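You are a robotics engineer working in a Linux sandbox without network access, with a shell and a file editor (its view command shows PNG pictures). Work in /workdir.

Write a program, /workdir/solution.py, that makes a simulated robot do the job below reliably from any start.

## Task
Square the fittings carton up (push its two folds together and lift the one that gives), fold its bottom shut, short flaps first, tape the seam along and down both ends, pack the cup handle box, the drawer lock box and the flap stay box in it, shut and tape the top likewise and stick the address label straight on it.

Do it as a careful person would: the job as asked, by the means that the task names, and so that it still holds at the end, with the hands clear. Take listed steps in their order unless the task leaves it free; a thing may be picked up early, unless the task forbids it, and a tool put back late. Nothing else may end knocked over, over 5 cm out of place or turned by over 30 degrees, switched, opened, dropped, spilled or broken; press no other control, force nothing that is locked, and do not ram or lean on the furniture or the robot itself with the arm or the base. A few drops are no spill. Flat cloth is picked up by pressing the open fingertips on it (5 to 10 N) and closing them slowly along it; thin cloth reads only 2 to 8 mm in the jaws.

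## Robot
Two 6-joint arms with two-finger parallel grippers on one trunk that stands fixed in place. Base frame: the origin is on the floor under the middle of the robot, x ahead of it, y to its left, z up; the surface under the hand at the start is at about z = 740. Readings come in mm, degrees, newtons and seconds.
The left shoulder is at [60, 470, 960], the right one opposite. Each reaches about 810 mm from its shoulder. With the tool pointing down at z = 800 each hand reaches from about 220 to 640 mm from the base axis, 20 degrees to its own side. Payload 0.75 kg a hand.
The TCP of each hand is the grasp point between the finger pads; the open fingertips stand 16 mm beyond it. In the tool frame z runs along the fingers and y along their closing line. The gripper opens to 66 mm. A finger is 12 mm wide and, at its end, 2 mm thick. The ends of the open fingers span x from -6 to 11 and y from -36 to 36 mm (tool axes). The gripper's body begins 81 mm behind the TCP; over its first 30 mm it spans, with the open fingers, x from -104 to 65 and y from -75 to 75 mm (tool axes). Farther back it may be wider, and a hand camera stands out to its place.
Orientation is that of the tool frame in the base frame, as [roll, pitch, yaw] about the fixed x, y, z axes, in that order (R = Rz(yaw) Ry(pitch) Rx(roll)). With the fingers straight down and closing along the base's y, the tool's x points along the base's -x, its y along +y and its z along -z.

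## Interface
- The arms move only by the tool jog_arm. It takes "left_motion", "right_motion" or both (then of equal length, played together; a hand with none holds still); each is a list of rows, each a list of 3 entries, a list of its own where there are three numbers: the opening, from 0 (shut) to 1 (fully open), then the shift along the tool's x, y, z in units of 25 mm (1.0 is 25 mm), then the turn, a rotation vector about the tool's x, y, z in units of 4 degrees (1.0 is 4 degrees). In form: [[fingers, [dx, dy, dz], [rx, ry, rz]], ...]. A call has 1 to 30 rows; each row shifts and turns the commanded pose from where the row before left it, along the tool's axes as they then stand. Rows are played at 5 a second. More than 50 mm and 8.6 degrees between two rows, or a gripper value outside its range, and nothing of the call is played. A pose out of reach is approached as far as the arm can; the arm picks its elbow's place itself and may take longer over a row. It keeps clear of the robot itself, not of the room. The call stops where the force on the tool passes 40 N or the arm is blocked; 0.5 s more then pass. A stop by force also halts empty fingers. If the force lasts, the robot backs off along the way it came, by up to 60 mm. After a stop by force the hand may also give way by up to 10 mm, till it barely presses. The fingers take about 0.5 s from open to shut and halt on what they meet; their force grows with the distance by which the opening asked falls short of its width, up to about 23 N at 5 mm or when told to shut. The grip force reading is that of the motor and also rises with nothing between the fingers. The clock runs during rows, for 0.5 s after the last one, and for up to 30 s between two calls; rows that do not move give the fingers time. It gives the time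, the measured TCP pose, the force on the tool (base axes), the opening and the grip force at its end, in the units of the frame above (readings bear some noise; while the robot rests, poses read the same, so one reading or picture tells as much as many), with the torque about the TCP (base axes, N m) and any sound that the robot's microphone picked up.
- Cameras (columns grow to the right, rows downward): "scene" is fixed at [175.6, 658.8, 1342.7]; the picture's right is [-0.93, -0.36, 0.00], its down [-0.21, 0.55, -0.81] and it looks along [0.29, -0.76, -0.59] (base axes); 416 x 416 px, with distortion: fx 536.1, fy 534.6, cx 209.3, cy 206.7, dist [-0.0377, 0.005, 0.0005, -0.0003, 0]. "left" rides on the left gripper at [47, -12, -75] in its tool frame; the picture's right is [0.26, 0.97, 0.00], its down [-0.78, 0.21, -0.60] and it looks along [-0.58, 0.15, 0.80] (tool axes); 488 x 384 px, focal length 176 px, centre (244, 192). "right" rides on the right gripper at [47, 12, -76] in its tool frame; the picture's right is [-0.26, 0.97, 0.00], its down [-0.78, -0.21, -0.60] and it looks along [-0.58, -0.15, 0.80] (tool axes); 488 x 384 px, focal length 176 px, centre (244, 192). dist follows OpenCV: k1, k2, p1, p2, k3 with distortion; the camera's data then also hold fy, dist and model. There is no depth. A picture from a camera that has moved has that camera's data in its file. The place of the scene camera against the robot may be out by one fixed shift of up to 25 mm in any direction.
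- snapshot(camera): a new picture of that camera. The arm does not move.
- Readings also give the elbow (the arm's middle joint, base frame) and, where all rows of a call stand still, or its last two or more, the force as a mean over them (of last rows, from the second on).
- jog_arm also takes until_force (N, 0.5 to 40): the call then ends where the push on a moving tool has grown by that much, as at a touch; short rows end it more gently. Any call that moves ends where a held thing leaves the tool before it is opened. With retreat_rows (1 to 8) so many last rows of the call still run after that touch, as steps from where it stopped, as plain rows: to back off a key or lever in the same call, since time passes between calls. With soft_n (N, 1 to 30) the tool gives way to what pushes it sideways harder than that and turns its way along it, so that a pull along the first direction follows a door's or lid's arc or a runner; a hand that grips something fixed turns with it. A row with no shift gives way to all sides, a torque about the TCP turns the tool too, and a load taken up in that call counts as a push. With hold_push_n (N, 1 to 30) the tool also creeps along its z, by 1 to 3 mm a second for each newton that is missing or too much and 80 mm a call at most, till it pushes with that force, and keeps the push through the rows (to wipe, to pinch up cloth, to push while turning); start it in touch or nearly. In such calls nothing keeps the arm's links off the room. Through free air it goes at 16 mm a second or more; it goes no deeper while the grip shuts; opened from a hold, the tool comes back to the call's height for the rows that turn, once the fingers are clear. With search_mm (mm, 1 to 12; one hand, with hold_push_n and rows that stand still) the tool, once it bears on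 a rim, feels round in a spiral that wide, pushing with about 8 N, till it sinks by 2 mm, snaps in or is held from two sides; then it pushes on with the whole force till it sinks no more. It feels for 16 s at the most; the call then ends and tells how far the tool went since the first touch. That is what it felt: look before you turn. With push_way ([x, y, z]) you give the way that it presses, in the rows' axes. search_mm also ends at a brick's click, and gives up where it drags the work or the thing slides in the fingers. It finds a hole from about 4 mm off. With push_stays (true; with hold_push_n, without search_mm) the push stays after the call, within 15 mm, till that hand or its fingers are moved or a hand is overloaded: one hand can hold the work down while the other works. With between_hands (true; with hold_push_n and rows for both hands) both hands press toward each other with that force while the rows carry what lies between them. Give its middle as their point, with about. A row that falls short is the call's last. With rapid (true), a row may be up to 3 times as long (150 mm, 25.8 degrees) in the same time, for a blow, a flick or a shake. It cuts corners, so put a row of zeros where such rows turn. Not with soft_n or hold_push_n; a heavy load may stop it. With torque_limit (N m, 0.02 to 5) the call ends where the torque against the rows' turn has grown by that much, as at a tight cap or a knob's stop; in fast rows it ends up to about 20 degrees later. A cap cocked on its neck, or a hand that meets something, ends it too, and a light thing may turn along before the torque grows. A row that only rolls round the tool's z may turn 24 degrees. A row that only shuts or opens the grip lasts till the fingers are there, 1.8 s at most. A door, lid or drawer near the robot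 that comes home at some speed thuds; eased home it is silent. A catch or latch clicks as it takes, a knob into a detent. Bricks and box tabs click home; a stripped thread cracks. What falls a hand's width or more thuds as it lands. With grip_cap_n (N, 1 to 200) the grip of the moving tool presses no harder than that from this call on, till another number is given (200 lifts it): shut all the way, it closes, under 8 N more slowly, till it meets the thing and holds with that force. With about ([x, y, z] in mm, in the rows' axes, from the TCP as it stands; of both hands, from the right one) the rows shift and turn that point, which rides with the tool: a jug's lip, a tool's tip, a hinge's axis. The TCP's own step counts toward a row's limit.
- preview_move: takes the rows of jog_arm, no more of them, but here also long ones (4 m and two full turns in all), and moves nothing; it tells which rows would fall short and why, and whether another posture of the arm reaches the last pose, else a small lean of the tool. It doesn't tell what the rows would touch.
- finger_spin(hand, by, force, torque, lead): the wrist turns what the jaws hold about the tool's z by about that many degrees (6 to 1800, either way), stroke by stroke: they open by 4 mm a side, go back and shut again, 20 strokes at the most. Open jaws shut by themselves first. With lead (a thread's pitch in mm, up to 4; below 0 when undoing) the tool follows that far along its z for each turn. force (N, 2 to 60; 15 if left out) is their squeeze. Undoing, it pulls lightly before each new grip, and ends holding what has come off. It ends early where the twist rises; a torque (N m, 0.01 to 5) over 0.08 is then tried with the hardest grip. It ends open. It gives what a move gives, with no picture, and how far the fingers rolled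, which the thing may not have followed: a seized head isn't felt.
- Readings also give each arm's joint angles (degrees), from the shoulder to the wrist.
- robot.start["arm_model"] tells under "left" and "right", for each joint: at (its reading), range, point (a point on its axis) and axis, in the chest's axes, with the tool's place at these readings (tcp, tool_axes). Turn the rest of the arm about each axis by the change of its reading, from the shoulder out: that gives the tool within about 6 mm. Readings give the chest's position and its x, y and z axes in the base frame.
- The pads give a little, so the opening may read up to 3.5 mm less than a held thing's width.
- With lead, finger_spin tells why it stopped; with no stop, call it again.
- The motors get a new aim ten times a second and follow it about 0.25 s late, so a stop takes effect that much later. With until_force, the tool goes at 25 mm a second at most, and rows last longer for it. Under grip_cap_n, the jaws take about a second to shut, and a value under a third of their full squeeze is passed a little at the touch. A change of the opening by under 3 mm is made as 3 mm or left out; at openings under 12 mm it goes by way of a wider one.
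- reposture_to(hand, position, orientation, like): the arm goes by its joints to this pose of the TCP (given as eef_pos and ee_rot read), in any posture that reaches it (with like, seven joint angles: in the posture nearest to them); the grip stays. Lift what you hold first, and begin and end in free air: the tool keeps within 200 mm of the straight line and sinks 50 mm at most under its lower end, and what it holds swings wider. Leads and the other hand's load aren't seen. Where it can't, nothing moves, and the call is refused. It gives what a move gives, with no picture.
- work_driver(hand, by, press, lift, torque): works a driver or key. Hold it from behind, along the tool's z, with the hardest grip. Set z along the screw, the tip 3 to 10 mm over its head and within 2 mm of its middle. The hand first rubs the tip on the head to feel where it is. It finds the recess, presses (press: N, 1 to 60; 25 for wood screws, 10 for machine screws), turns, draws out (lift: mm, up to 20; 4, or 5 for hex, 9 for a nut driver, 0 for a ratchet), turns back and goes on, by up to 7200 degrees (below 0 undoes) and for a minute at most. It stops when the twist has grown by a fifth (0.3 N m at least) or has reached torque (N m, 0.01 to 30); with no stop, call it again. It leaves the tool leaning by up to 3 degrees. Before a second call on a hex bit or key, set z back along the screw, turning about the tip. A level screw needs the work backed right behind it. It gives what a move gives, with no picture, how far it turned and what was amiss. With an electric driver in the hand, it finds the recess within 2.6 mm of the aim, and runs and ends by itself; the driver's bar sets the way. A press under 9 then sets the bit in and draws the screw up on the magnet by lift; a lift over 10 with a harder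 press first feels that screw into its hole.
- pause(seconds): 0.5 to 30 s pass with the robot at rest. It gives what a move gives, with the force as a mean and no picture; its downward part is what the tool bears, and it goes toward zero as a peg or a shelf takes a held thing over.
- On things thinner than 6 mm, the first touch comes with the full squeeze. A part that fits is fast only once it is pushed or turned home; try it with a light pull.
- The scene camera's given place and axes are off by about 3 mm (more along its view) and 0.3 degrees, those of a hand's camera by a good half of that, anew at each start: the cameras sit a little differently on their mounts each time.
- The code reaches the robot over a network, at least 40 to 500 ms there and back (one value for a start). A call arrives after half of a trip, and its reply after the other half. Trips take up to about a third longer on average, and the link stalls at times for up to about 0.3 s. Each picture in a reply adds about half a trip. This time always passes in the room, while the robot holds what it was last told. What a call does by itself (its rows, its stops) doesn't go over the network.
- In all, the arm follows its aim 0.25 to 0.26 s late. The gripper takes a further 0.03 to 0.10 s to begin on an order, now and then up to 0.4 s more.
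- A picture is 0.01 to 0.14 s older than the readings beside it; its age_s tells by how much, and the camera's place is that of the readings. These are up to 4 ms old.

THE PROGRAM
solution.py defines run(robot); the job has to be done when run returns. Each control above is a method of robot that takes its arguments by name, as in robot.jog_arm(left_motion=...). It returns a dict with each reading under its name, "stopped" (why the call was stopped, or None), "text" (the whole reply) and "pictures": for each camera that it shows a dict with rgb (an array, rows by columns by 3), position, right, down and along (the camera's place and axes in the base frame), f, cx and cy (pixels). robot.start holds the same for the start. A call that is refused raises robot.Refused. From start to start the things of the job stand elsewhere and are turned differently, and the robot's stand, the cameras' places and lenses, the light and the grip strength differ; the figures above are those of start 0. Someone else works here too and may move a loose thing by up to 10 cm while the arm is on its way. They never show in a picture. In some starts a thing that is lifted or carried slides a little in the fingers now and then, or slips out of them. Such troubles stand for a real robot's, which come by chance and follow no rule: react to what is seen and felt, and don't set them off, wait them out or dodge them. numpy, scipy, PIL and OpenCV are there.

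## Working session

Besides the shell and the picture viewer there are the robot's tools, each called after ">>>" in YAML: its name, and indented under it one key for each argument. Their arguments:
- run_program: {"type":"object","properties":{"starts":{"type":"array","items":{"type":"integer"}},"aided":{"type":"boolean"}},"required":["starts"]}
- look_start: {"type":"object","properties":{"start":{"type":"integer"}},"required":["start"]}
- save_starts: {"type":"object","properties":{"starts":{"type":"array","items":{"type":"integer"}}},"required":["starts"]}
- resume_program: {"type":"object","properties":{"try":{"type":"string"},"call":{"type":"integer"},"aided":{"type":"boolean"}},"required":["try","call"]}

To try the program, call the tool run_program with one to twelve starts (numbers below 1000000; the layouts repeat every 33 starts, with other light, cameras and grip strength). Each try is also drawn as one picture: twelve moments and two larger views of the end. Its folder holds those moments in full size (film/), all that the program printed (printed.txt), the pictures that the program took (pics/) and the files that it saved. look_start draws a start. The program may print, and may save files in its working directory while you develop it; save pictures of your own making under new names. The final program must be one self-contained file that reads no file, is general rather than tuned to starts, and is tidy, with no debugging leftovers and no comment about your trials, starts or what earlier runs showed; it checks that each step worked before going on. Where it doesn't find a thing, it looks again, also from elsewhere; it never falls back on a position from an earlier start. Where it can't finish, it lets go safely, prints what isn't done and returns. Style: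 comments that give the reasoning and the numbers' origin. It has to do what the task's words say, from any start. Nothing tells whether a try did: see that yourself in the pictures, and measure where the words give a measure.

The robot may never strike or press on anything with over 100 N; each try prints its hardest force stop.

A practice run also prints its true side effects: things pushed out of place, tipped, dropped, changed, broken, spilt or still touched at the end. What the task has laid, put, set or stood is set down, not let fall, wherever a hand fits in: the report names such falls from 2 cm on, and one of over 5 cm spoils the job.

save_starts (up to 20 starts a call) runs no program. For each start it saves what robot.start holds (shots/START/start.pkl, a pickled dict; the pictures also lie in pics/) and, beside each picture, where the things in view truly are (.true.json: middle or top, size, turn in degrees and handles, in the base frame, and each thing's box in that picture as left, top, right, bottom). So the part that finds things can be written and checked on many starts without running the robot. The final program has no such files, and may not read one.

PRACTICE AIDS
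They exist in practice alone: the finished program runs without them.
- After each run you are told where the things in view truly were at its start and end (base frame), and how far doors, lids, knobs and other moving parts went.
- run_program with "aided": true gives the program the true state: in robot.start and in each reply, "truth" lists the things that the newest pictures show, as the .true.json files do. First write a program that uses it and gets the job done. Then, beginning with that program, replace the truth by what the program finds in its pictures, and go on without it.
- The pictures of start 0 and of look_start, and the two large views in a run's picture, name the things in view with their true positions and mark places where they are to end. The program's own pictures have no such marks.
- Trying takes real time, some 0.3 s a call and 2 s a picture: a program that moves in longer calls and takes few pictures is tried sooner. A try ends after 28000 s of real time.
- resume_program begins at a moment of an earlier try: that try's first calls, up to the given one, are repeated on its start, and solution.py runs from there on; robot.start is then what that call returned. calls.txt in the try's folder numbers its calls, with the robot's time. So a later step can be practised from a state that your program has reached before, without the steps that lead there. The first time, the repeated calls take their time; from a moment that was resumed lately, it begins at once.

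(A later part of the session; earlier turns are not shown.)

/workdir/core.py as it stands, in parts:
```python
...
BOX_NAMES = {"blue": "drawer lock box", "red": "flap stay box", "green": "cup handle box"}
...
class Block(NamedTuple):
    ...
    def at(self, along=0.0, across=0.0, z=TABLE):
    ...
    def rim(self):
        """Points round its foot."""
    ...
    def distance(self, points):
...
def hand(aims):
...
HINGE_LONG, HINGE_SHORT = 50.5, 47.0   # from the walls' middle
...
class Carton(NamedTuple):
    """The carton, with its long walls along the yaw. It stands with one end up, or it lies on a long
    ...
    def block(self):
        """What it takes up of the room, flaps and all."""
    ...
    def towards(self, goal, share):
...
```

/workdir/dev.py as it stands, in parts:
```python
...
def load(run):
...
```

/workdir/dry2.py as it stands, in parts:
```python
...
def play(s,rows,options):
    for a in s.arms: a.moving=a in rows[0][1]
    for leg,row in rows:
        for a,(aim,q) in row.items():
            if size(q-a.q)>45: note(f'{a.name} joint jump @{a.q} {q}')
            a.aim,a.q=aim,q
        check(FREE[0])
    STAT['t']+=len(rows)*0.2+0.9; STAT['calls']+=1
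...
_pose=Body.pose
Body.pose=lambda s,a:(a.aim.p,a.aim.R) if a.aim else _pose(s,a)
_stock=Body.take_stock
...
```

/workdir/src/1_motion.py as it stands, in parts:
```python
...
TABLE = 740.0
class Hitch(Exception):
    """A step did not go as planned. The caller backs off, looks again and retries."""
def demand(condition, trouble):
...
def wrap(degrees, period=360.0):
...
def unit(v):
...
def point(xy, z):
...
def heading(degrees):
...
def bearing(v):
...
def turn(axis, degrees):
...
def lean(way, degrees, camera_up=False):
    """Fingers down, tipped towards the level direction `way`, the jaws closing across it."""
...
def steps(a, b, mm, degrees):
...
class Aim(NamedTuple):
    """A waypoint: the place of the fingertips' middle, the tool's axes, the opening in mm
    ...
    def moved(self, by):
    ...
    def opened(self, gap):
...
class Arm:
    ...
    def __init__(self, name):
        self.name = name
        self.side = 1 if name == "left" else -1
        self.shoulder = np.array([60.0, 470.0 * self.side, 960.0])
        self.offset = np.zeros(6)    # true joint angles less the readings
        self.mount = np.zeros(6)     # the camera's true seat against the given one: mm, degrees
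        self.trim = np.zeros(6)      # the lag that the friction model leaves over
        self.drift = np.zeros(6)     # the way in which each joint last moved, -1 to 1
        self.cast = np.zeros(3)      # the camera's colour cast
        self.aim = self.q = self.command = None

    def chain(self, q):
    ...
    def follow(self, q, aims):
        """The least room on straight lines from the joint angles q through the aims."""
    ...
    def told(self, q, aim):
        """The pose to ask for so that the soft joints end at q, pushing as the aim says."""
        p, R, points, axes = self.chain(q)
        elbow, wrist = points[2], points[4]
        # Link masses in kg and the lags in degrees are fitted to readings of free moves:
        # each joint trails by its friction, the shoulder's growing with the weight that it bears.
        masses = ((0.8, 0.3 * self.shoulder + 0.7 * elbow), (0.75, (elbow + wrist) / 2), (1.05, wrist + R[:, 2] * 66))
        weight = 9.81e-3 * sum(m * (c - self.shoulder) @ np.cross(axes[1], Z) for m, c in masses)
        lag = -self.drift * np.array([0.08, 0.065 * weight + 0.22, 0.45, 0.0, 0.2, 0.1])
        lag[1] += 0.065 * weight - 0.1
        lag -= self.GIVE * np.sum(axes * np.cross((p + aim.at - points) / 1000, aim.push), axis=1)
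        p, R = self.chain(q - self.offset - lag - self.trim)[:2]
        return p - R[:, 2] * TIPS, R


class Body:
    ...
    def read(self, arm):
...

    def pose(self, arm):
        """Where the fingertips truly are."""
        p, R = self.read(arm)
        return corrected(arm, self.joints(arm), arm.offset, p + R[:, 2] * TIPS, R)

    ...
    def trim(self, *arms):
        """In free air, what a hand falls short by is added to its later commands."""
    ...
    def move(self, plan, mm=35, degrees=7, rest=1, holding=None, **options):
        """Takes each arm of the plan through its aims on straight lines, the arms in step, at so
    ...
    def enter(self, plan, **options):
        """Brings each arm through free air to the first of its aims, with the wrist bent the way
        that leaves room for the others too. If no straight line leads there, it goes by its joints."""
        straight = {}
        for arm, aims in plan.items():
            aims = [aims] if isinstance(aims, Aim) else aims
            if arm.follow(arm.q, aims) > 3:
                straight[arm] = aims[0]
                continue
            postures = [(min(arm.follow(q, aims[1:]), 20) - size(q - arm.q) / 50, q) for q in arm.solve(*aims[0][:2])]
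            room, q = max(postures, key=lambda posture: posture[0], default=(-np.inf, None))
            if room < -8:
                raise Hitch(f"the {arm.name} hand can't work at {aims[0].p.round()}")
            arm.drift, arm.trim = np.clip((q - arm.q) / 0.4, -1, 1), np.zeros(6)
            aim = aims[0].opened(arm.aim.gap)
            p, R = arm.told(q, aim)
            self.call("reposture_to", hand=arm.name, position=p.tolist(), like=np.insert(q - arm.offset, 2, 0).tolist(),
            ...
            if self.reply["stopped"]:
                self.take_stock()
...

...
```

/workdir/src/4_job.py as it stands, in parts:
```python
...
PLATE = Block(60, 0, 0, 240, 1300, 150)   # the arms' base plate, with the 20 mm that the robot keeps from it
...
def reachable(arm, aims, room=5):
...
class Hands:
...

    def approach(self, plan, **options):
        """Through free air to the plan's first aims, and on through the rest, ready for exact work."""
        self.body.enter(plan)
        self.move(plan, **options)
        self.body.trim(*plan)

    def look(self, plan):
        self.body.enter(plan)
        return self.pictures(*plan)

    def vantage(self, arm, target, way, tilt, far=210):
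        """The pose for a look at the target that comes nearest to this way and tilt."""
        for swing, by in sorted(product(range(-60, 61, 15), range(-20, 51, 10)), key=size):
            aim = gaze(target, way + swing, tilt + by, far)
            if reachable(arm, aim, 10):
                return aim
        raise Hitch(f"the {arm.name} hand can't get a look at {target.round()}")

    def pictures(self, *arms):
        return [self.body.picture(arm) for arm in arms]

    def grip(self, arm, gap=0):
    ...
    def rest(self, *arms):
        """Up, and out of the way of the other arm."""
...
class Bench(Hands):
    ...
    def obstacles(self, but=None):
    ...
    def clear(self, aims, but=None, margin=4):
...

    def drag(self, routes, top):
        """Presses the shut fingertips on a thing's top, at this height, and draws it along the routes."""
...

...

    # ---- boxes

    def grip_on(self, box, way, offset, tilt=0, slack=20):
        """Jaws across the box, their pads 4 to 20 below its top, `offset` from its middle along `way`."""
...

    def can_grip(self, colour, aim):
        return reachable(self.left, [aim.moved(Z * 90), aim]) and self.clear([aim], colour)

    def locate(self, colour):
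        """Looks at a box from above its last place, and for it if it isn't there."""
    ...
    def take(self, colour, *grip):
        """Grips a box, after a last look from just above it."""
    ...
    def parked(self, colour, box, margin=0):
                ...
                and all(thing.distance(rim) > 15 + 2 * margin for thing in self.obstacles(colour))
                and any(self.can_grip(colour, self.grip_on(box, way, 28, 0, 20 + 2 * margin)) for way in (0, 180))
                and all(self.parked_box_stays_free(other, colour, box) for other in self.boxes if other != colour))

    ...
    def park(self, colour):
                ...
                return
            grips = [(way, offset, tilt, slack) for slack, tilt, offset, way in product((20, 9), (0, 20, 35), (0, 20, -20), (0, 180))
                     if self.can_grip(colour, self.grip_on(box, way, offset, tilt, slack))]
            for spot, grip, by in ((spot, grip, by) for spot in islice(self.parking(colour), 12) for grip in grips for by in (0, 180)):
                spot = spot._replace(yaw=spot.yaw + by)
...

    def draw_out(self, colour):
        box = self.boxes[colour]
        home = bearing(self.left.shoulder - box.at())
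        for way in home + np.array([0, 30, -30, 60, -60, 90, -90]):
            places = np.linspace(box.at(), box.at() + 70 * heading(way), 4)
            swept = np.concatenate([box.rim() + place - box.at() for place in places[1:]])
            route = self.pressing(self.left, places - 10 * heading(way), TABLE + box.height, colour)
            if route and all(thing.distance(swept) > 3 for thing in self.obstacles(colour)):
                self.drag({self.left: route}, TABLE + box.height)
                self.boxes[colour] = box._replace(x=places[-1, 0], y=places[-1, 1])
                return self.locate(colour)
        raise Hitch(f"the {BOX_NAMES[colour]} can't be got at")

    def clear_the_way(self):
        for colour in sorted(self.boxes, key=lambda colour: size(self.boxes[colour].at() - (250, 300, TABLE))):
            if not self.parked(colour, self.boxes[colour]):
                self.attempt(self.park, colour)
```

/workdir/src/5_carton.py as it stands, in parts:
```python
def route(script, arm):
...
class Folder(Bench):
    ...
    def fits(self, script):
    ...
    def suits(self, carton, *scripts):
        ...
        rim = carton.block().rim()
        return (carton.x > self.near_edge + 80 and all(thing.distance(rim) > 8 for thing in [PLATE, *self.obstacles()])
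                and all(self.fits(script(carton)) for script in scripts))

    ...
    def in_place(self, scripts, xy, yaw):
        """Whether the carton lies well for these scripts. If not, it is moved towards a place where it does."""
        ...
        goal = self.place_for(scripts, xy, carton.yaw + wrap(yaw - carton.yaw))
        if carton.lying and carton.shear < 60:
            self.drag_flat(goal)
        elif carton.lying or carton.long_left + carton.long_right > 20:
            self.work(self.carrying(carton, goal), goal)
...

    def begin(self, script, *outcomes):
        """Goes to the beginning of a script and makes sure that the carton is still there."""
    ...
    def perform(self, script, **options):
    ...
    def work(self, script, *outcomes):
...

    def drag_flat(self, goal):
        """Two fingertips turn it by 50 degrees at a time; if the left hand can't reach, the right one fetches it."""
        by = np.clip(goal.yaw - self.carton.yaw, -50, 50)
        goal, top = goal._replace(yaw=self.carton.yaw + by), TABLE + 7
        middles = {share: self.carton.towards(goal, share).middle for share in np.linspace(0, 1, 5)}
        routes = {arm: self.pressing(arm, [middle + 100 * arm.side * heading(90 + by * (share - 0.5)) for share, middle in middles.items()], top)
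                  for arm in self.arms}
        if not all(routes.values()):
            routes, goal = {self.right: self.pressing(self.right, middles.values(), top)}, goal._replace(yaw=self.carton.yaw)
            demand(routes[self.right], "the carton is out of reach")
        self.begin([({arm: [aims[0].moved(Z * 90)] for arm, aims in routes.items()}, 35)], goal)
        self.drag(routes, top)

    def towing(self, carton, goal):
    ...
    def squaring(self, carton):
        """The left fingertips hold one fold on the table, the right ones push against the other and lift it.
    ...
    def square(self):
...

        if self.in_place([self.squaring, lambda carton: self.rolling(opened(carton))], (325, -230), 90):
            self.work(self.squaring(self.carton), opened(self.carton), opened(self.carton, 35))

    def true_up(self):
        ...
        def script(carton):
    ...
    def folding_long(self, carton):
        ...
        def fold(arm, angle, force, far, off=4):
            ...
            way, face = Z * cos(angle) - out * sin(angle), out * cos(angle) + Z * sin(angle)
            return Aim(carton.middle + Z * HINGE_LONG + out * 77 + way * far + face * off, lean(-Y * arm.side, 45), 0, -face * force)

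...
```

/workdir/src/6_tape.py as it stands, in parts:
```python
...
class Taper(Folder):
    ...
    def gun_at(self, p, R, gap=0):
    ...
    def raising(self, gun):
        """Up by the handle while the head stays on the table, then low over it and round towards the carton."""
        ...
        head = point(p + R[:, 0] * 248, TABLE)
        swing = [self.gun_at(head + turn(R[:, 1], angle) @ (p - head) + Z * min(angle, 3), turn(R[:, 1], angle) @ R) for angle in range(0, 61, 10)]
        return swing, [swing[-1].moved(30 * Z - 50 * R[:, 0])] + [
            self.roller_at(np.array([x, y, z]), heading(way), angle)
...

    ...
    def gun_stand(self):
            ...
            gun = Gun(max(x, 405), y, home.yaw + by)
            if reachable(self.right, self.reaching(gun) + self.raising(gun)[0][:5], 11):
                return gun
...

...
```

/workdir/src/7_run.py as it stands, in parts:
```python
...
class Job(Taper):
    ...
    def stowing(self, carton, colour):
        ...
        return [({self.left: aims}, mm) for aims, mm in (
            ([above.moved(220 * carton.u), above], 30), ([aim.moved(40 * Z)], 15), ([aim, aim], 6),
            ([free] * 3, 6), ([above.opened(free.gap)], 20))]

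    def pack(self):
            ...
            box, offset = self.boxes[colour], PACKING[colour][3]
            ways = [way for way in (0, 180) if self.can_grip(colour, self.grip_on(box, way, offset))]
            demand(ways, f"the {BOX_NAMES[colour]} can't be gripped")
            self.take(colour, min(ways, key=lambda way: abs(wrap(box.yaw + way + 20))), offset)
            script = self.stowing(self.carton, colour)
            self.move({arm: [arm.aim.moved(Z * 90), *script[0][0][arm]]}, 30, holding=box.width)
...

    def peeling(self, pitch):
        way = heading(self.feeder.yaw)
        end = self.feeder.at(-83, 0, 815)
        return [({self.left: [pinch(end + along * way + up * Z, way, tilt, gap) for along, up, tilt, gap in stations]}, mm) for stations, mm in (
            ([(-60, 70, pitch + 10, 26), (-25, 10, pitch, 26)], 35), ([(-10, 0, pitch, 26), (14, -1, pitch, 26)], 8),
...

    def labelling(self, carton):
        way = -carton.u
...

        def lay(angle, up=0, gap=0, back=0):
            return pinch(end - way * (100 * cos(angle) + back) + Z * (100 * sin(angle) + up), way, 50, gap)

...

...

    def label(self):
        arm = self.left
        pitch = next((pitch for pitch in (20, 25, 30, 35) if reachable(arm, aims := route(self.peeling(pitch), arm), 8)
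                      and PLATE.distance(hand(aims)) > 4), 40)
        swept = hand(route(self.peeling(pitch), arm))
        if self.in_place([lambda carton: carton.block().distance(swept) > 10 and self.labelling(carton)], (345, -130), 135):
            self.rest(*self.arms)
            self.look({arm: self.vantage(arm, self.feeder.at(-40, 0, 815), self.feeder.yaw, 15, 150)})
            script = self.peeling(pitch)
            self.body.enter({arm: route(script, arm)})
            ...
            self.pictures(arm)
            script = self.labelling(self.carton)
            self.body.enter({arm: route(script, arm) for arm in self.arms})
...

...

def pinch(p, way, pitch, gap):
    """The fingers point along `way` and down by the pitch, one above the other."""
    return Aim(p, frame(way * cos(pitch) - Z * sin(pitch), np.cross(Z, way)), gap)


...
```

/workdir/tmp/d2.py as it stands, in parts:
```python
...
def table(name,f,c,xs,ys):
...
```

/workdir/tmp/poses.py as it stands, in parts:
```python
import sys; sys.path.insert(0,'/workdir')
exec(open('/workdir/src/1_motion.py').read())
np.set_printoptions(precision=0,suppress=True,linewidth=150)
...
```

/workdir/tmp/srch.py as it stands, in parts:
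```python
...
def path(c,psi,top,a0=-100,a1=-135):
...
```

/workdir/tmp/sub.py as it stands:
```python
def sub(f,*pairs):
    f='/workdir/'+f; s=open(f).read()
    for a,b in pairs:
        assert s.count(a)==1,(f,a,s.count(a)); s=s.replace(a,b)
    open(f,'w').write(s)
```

View /workdir/tmp/m.png

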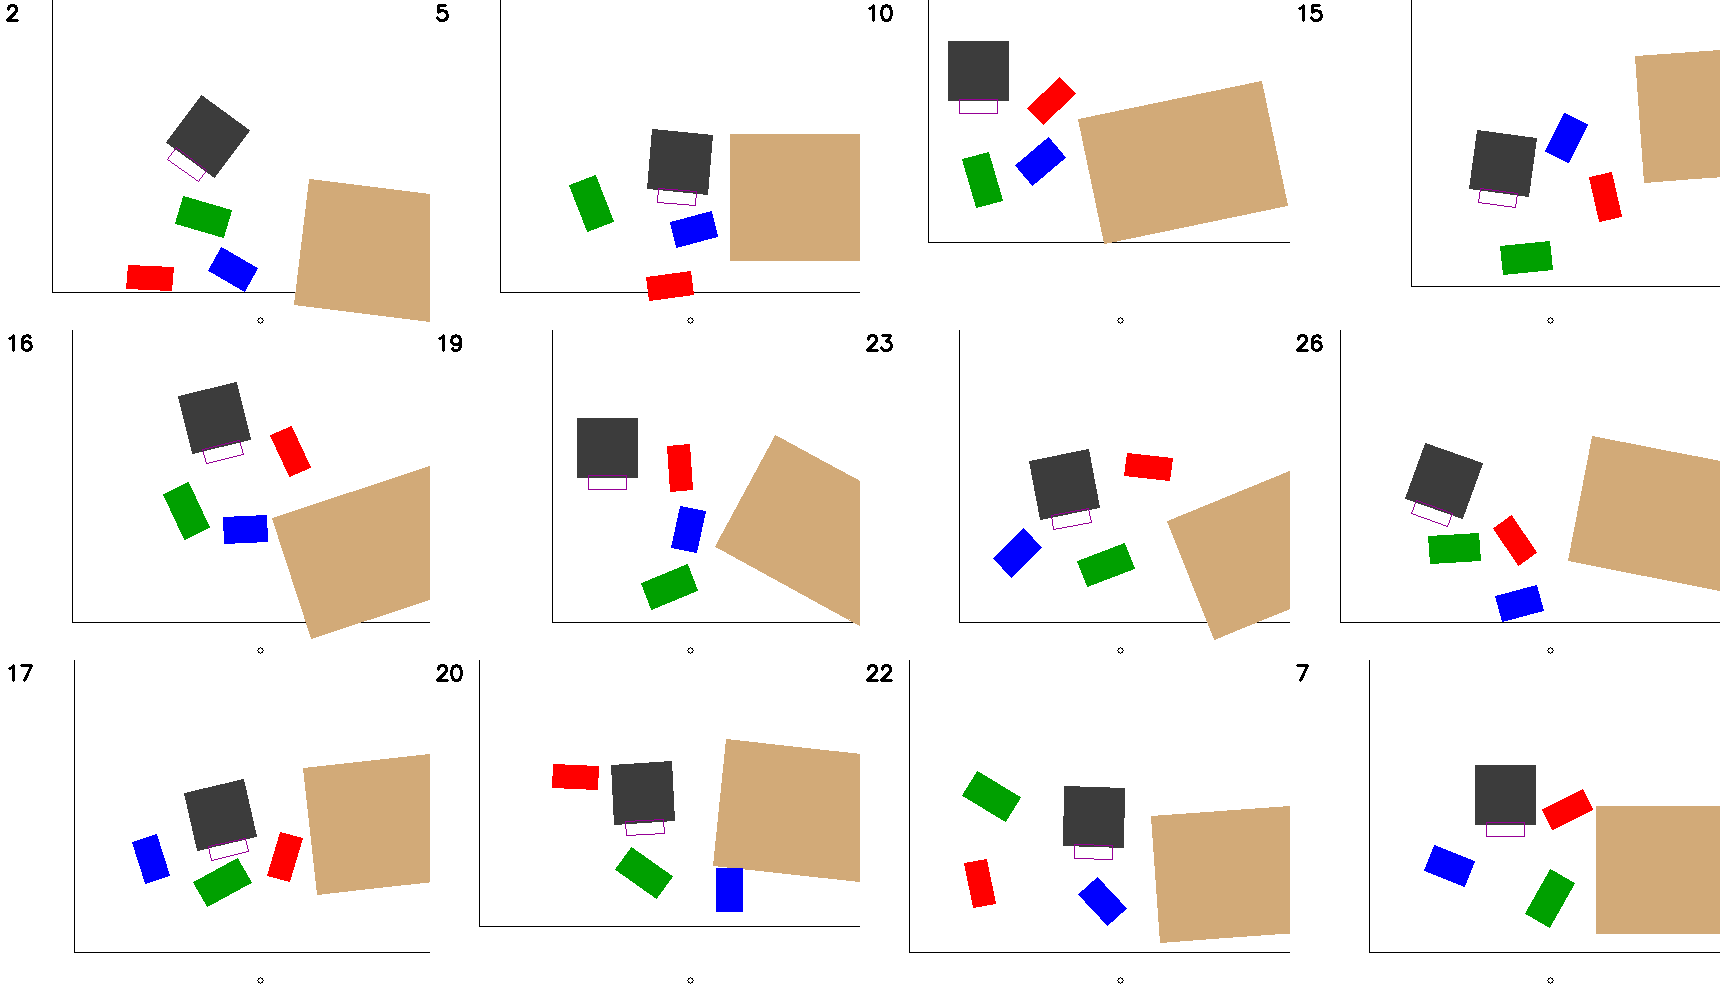

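```bash
cd /workdir && cat > tmp/e1.py <<'E'
import sys; sys.path.insert(0,'/workdir/tmp')
from sub import sub
sub('src/1_motion.py',
('''        self.cast = np.zeros(3)      # the camera's colour cast
''','''        self.cast = np.zeros(3)      # the camera's colour cast
        self.load = 0.0, np.zeros(3)   # the weight in the jaws, and its middle in the tool's axes
'''),
('''        lag -= self.GIVE * np.sum(axes * np.cross((p + aim.at - points) / 1000, aim.push), axis=1)
''','''        for force, at in ((aim.push, aim.at), (Z * self.load[0], R @ self.load[1])):
            lag -= self.GIVE * np.sum(axes * np.cross((p + at - points) / 1000, force), axis=1)
'''),
('''    def pose(self, arm):''','''    def force(self, arm):
        return np.array(self.reply[arm.name + "_wrist_force"])

    def pose(self, arm):'''),
('''            if arm.follow(arm.q, aims) > 3:
                straight[arm] = aims[0]
                continue
''','''            if arm.follow(arm.q, aims) > 3:
                if steps(arm.aim, aims[0], 0.1, 0.1) > 1 or aims[0].gap not in (None, arm.aim.gap):
                    straight[arm] = aims[0]
                continue
'''))
s=open('/workdir/src/4_job.py').read()
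def between(a,b): return s[s.index(a):s.index(b)]
sub('src/4_job.py',
(between('    def approach(self','    def look(self'),'''    def approach(self, plan, **options):
        """Through free air to the plan's first aims, and on through the rest, ready for exact work."""
        self.body.enter(plan)
        if any(len(aims) > 1 for aims in plan.values()):
            self.move(plan, **options)
        self.body.trim(*plan)

    def bear(self, plan, force):
        """From 9 mm above its aim each hand sinks till it presses with this force; gives how far above the aim
        that is. Fingertips that can't slide are stiff, 4 N for each mm, so no picture is exact enough for it."""
        free, heights = {arm: self.body.force(arm)[2] for arm in plan}, dict.fromkeys(plan, 9.0)
        for _ in range(14):
            self.move({arm: aim.moved(Z * heights[arm]) for arm, aim in plan.items()}, 8)
            missing = {arm: force - self.body.force(arm)[2] + free[arm] for arm in plan}
            if max(missing.values()) < 0:
                return heights
            for arm in plan:
                heights[arm] -= np.clip(missing[arm] / 3, 1.5, 4) * (missing[arm] >= 0)
        raise Hitch("there is nothing under the fingertips")

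'''),
(between('    def drag(self','    # ---- boxes'),'''    def drag(self, routes, force=7):
        """Presses the shut fingertips on a thing's top and draws it along the routes."""
        self.approach({arm: [aims[0].moved(Z * 90), aims[0].moved(Z * 25)] for arm, aims in routes.items()})
        heights = self.bear({arm: aims[0] for arm, aims in routes.items()}, 4)
        self.move({arm: [aim._replace(push=force * (0.4 * unit(aims[-1].p - aims[0].p + 1e-3) - Z)).moved(Z * heights[arm]) for aim in aims]
                   for arm, aims in routes.items()}, 14, 5)
        self.move({arm: [Aim(arm.aim.p + Z * up, arm.aim.R) for up in (8, 90)] for arm in routes}, 20)

    def pressing(self, arm, places, top, but=None, tilts=(15, 0, -20, 30, 45, 55)):
        """Aims for dragging through these places, leaning no more than need be; None if there are none."""
        for tilt, swing in product(tilts, (0, 25, -25, 50, -50)):
            aims = [Aim(point(xy, top), lean(heading(bearing(point(xy, 0) - arm.shoulder) + swing), tilt), 0) for xy in places]
            if reachable(arm, [aims[0].moved(Z * 90), *aims, aims[-1].moved(Z * 90)]) and self.clear(aims, but):
                return aims
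        return None

'''),
('''        return reachable(self.left, [aim.moved(Z * 90), aim]) and self.clear([aim], colour)
''','''        return self.clear([aim], colour) and reachable(self.left, [aim.moved(Z * 120), aim])

    def grips(self, colour, box):
        return ((way, offset, tilt, slack) for slack, tilt, offset, way in product((20, 9), (0, 20, 35), (0, 20, -20), (0, 180))
                if self.can_grip(colour, self.grip_on(box, way, offset, tilt, slack)))

    def packing_grips(self, colour, box, margin=0):
        """The ways in which it can be gripped near one end, with the carton standing by."""
        carton = self.carton if self.carton.lower_shut else Carton(max(305, self.near_edge + 90), 10, 90, lower_shut=1)
        return [way for way in (0, 180) if self.can_grip(colour, aim := self.grip_on(box, way, 28, 0, 20 + 2 * margin))
                and carton.block().distance(hand([aim])) > 4 + margin]
'''),
('''                and any(self.can_grip(colour, self.grip_on(box, way, 28, 0, 20 + 2 * margin)) for way in (0, 180))
''','''                and self.packing_grips(colour, box, margin)
'''),
('''            grips = [(way, offset, tilt, slack) for slack, tilt, offset, way in product((20, 9), (0, 20, 35), (0, 20, -20), (0, 180))
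                     if self.can_grip(colour, self.grip_on(box, way, offset, tilt, slack))]
''','''            grips = list(self.grips(colour, box))
'''),
(between('    def draw_out(self','    def clear_the_way'),'''    def draw_out(self, colour):
        """Either hand draws it to the nearest place where the left one can grip it, if need be pushing the carton."""
        box = self.boxes[colour]
        for avoided, far, way, arm in product(([self.carton.block()], []), (40, 80, 120, 160), range(0, 360, 20), self.arms):
            places = np.linspace(box.at(), box.at() + far * heading(way), 5)
            goal, swept = box._replace(x=places[-1, 0], y=places[-1, 1]), np.concatenate([box.rim() + place - box.at() for place in places[1:]])
            if (goal.x > self.near_edge + 20 and goal.y < self.left_edge - 30
                    and all(thing.distance(swept) > 3 for thing in self.obstacles(colour) + avoided)
                    and len(list(islice(self.grips(colour, goal), 4))) == 4
                    and (aims := self.pressing(arm, places - 8 * heading(way), TABLE + box.height, colour))):
                self.rest(*self.arms)
                self.drag({arm: aims}, 3)
                self.boxes[colour] = goal
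                self.rest(self.right)
                return self.locate(colour)
        raise Hitch(f"the {BOX_NAMES[colour]} can't be got at")

'''))
sub('src/5_carton.py',
("for thing in [PLATE, *self.obstacles()])","for thing in self.obstacles())"),
('''        if carton.lying and carton.shear < 60:
            self.drag_flat(goal)
''','''        if carton.shear < 60 or carton.lower_shut and carton.long_left > 80:
            self.drag_carton(goal)
'''),
('''    def drag_flat(self, goal):
        """Two fingertips turn it by 50 degrees at a time; if the left hand can't reach, the right one fetches it."""
        by = np.clip(goal.yaw - self.carton.yaw, -50, 50)
        goal, top = goal._replace(yaw=self.carton.yaw + by), TABLE + 7
        middles = {share: self.carton.towards(goal, share).middle for share in np.linspace(0, 1, 5)}
        routes = {arm: self.pressing(arm, [middle + 100 * arm.side * heading(90 + by * (share - 0.5)) for share, middle in middles.items()], top)
                  for arm in self.arms}
        if not all(routes.values()):
            routes, goal = {self.right: self.pressing(self.right, middles.values(), top)}, goal._replace(yaw=self.carton.yaw)
            demand(routes[self.right], "the carton is out of reach")
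        self.begin([({arm: [aims[0].moved(Z * 90)] for arm, aims in routes.items()}, 35)], goal)
        self.drag(routes, top)
''','''    def drag_carton(self, goal):
        """Flat or shut, it is drawn by its top. Two hands turn it by 50 degrees at a time;
        if the left one can't reach, the right one fetches it."""
        carton, by = self.carton, np.clip(goal.yaw - self.carton.yaw, -50, 50)
        top, apart, across, force = (TABLE + 10, 100, 90 - by / 2, 5) if carton.lying else (carton.top[2], 75, carton.yaw, 12)
        goal = goal._replace(yaw=carton.yaw + by)
        middles = {share: carton.towards(goal, share).middle for share in np.linspace(0, 1, 5)}
        routes = {arm: self.pressing(arm, [middle + apart * arm.side * heading(across + by * share) for share, middle in middles.items()],
                                     top, tilts=(30, 45, 55, 15)) for arm in self.arms}
        if not all(routes.values()):
            routes, goal = {self.right: self.pressing(self.right, middles.values(), top)}, goal._replace(yaw=carton.yaw)
            demand(routes[self.right], "the carton is out of reach")
        self.begin([({arm: [aims[0].moved(Z * 90)] for arm, aims in routes.items()}, 35)], goal)
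        self.drag(routes, force)
'''),
('''            self.work(self.squaring(self.carton), opened(self.carton), opened(self.carton, 35))
''','''            script = self.squaring(self.carton)
            self.begin(script, opened(self.carton), opened(self.carton, 35))
            # The folds are only 7 mm thick, so the fingertips first feel for the table.
            heights = self.bear({arm: aims[0] for arm, aims in script[1][0].items() if self.carton.shear < 15}, 3)
            self.perform([({arm: [aim.moved(Z * heights.get(arm, 0)) for aim in aims] for arm, aims in plan.items()}, mm)
                          for plan, mm in script[2:]])
'''),
("return Aim(carton.middle + Z * HINGE_LONG + out * 77 + way * far + face * off,","return Aim(carton.middle + Z * HINGE_LONG + out * 77 + way * far + face * (off + angle / 30),"))
sub('src/6_tape.py',
('''        swing = [self.gun_at(head + turn(R[:, 1], angle) @ (p - head) + Z * min(angle, 3), turn(R[:, 1], angle) @ R) for angle in range(0, 61, 10)]
        return swing, [swing[-1].moved(30 * Z - 50 * R[:, 0])] + [''','''        swing = [self.gun_at(head + Q @ (p - head) + Z * min(angle, 3) - R[:, 0] * max(1.5 * angle - 30, 0), Q @ R)
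                 for angle in range(0, 61, 10) for Q in [turn(R[:, 1], angle)]]
        return swing, [swing[-1].moved(30 * Z - 20 * R[:, 0])] + ['''),
("self.raising(gun)[0][:5], 11)","self.raising(gun)[0][:5], 15)"))
sub('src/7_run.py',
('''            ways = [way for way in (0, 180) if self.can_grip(colour, self.grip_on(box, way, offset))]
            demand(ways, f"the {BOX_NAMES[colour]} can't be gripped")
            self.take(colour, min(ways, key=lambda way: abs(wrap(box.yaw + way + 20))), offset)
''','''            self.take(colour, min(self.packing_grips(colour, box), key=lambda way: abs(wrap(box.yaw + way + 20))), offset)
'''),
("([above.moved(220 * carton.u), above], 30)","([Aim(above.p + 220 * carton.u, lean(heading(-40), 0), 0), above], 30)"),
("def peeling(self, pitch):","def peeling(self, pitch, side):"),("way, tilt, gap) for along","way, tilt, gap, side) for along"),
("def labelling(self, carton):","def labelling(self, carton, side):"),("way, 50, gap)","way, 50, gap, side)"),
("def pinch(p, way, pitch, gap):","def pinch(p, way, pitch, gap, side):"),("np.cross(Z, way)), gap)","side * np.cross(Z, way)), gap)"),
('''        pitch = next((pitch for pitch in (20, 25, 30, 35) if reachable(arm, aims := route(self.peeling(pitch), arm), 8)
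                      and PLATE.distance(hand(aims)) > 4), 40)
        swept = hand(route(self.peeling(pitch), arm))
        if self.in_place([lambda carton: carton.block().distance(swept) > 10 and self.labelling(carton)], (345, -130), 135):
''','''        ways = {(pitch, side): hand(aims) for pitch in (20, 27, 35, 42) for side in (1, -1)
                if reachable(arm, aims := route(self.peeling(pitch, side), arm), 10) and PLATE.distance(hand(aims)) > 4}

        def way_past(carton):
            return next((way for way, swept in ways.items() if carton.block().distance(swept) > 8
                         and self.fits(self.labelling(carton, way[1]))), None)

        if way_past(self.carton) or self.in_place([lambda carton: way_past(carton) and self.labelling(carton, way_past(carton)[1])], (340, -150), 120):
            pitch, side = way_past(self.carton)
'''),
("script = self.peeling(pitch)","script = self.peeling(pitch, side)"),("script = self.labelling(self.carton)","script = self.labelling(self.carton, side)"))
E
python3 tmp/e1.py && sed -i 's/^Body.pose=lambda/def bear(s,plan,force):\n    if plan: s.move(plan)\n    return dict.fromkeys(plan,0.)\nHands.bear=bear\nBody.pose=lambda/; s/size(q-a.q)>45/np.abs(q-a.q).max()>40/' dry2.py && ./build.sh && cat > dryall.sh <<'E'
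#!/bin/bash
cd /workdir; ./build.sh; python3 dry2.py $(seq 0 2 32) > tmp/a.txt 2>&1 & python3 dry2.py $(seq 1 2 32) > tmp/b.txt 2>&1; wait
cat tmp/a.txt tmp/b.txt | grep -v "roll: left hits plate  @\[2[56]" | sed "s/{'t': \([0-9]*\).*'rep': \([0-9]*\)}/t\1 r\2/; s/  */ /g" | cut -c1-130 | tr '\n' '|' | sed 's/| !!/\n !!/g; s/|\([a-zA-Z]\)/\n\1/g'; echo
E
chmod +x dryall.sh; ./dryall.sh
```

```text
0 ok t907 r9 cpu 7
label: there is no room to work on the carton|2 FAILED t795 r6 cpu 6|4 ok t887 r6 cpu 6|6 ok t824 r6 cpu 5|8 ok t852 r6 cpu 5
park: the flap stay box is still in the way|10 FAILED t113 r0 cpu 4
label: there is no room to work on the carton|12 FAILED t782 r6 cpu 5|14 ok t884 r6 cpu 4|16 ok t926 r9 cpu 6
 !! put_gun_back: left room @0 q[ 26. 54. 26. 0. 100. 26.] [575. 215. 920.]|18 ok t937 r8 cpu 5
square: there is no room to work on the carton|20 FAILED t82 r0 cpu 2|22 ok t853 r8 cpu 5|24 ok t847 r6 cpu 4
 !! square: left hits plate free @[ 244. -137. 858.]|26 ok t933 r6 cpu 5|28 ok t886 r6 cpu 7|30 ok t861 r7 cpu 6|32 ok t863 r8 cpu 6|1 ok t878 r6 cpu 6|3 ok t903 r5 cpu 6
 !! tape: right joint jump @[ -24. 14. 106. 5. 42. -173.] [ -25. 14. 106. -173. -42. -3.]
 !! tape: right room @1 q[ -26. 18. 99. -174. -56. -37.] [ 468. -647. 875.]
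square: there is no room to work on the carton|5 FAILED t131 r0 cpu 2|7 ok t911 r6 cpu 6|9 ok t938 r8 cpu 7|11 ok t878 r6 cpu 6|13 ok t842 r7 cpu 6
next step: the left hand can't get a look at [ 573. -366. 740.]|15 FAILED t152 r1 cpu 3|17 ok t903 r8 cpu 4
park: the flap stay box is still in the way|19 FAILED t132 r0 cpu 3|21 ok t931 r7 cpu 5|23 ok t927 r7 cpu 6|25 ok t861 r7 cpu 6
 !! put_gun_back: left room @-0 q[ 32. 22. 67. -0. 91. -175.] [ 454. 220. 1008.]
 !! put_gun_back: left joint jump @[ 32. 22. 67. -0. 91. -175.] [ 32. 20. 70. 180. -90. -2.]|27 ok t841 r6 cpu 4|29 ok t885 r6 cpu 5
label: there is no room to work on the carton|31 FAILED t804 r8 cpu 5|
```

```bash
cd /workdir && ls && wc -l src/* && cat build.sh
```

```text
__pycache__
build.sh
core.py
dev.py
dry.py
dry2.py
dryall.sh
dryx.py
exp.py
last.sh
lg.sh
lib.py
mont.py
pics
runs
shots
solution.py
src
start0
tmp
vis.py
  353 src/1_motion.py
  207 src/2_sight.py
  236 src/3_things.py
  265 src/4_job.py
  235 src/5_carton.py
  146 src/6_tape.py
  149 src/7_run.py
 1591 total
#!/bin/bash
cd /workdir; cat src/[0-9]_*.py > core.py; python3 -m py_compile core.py
```

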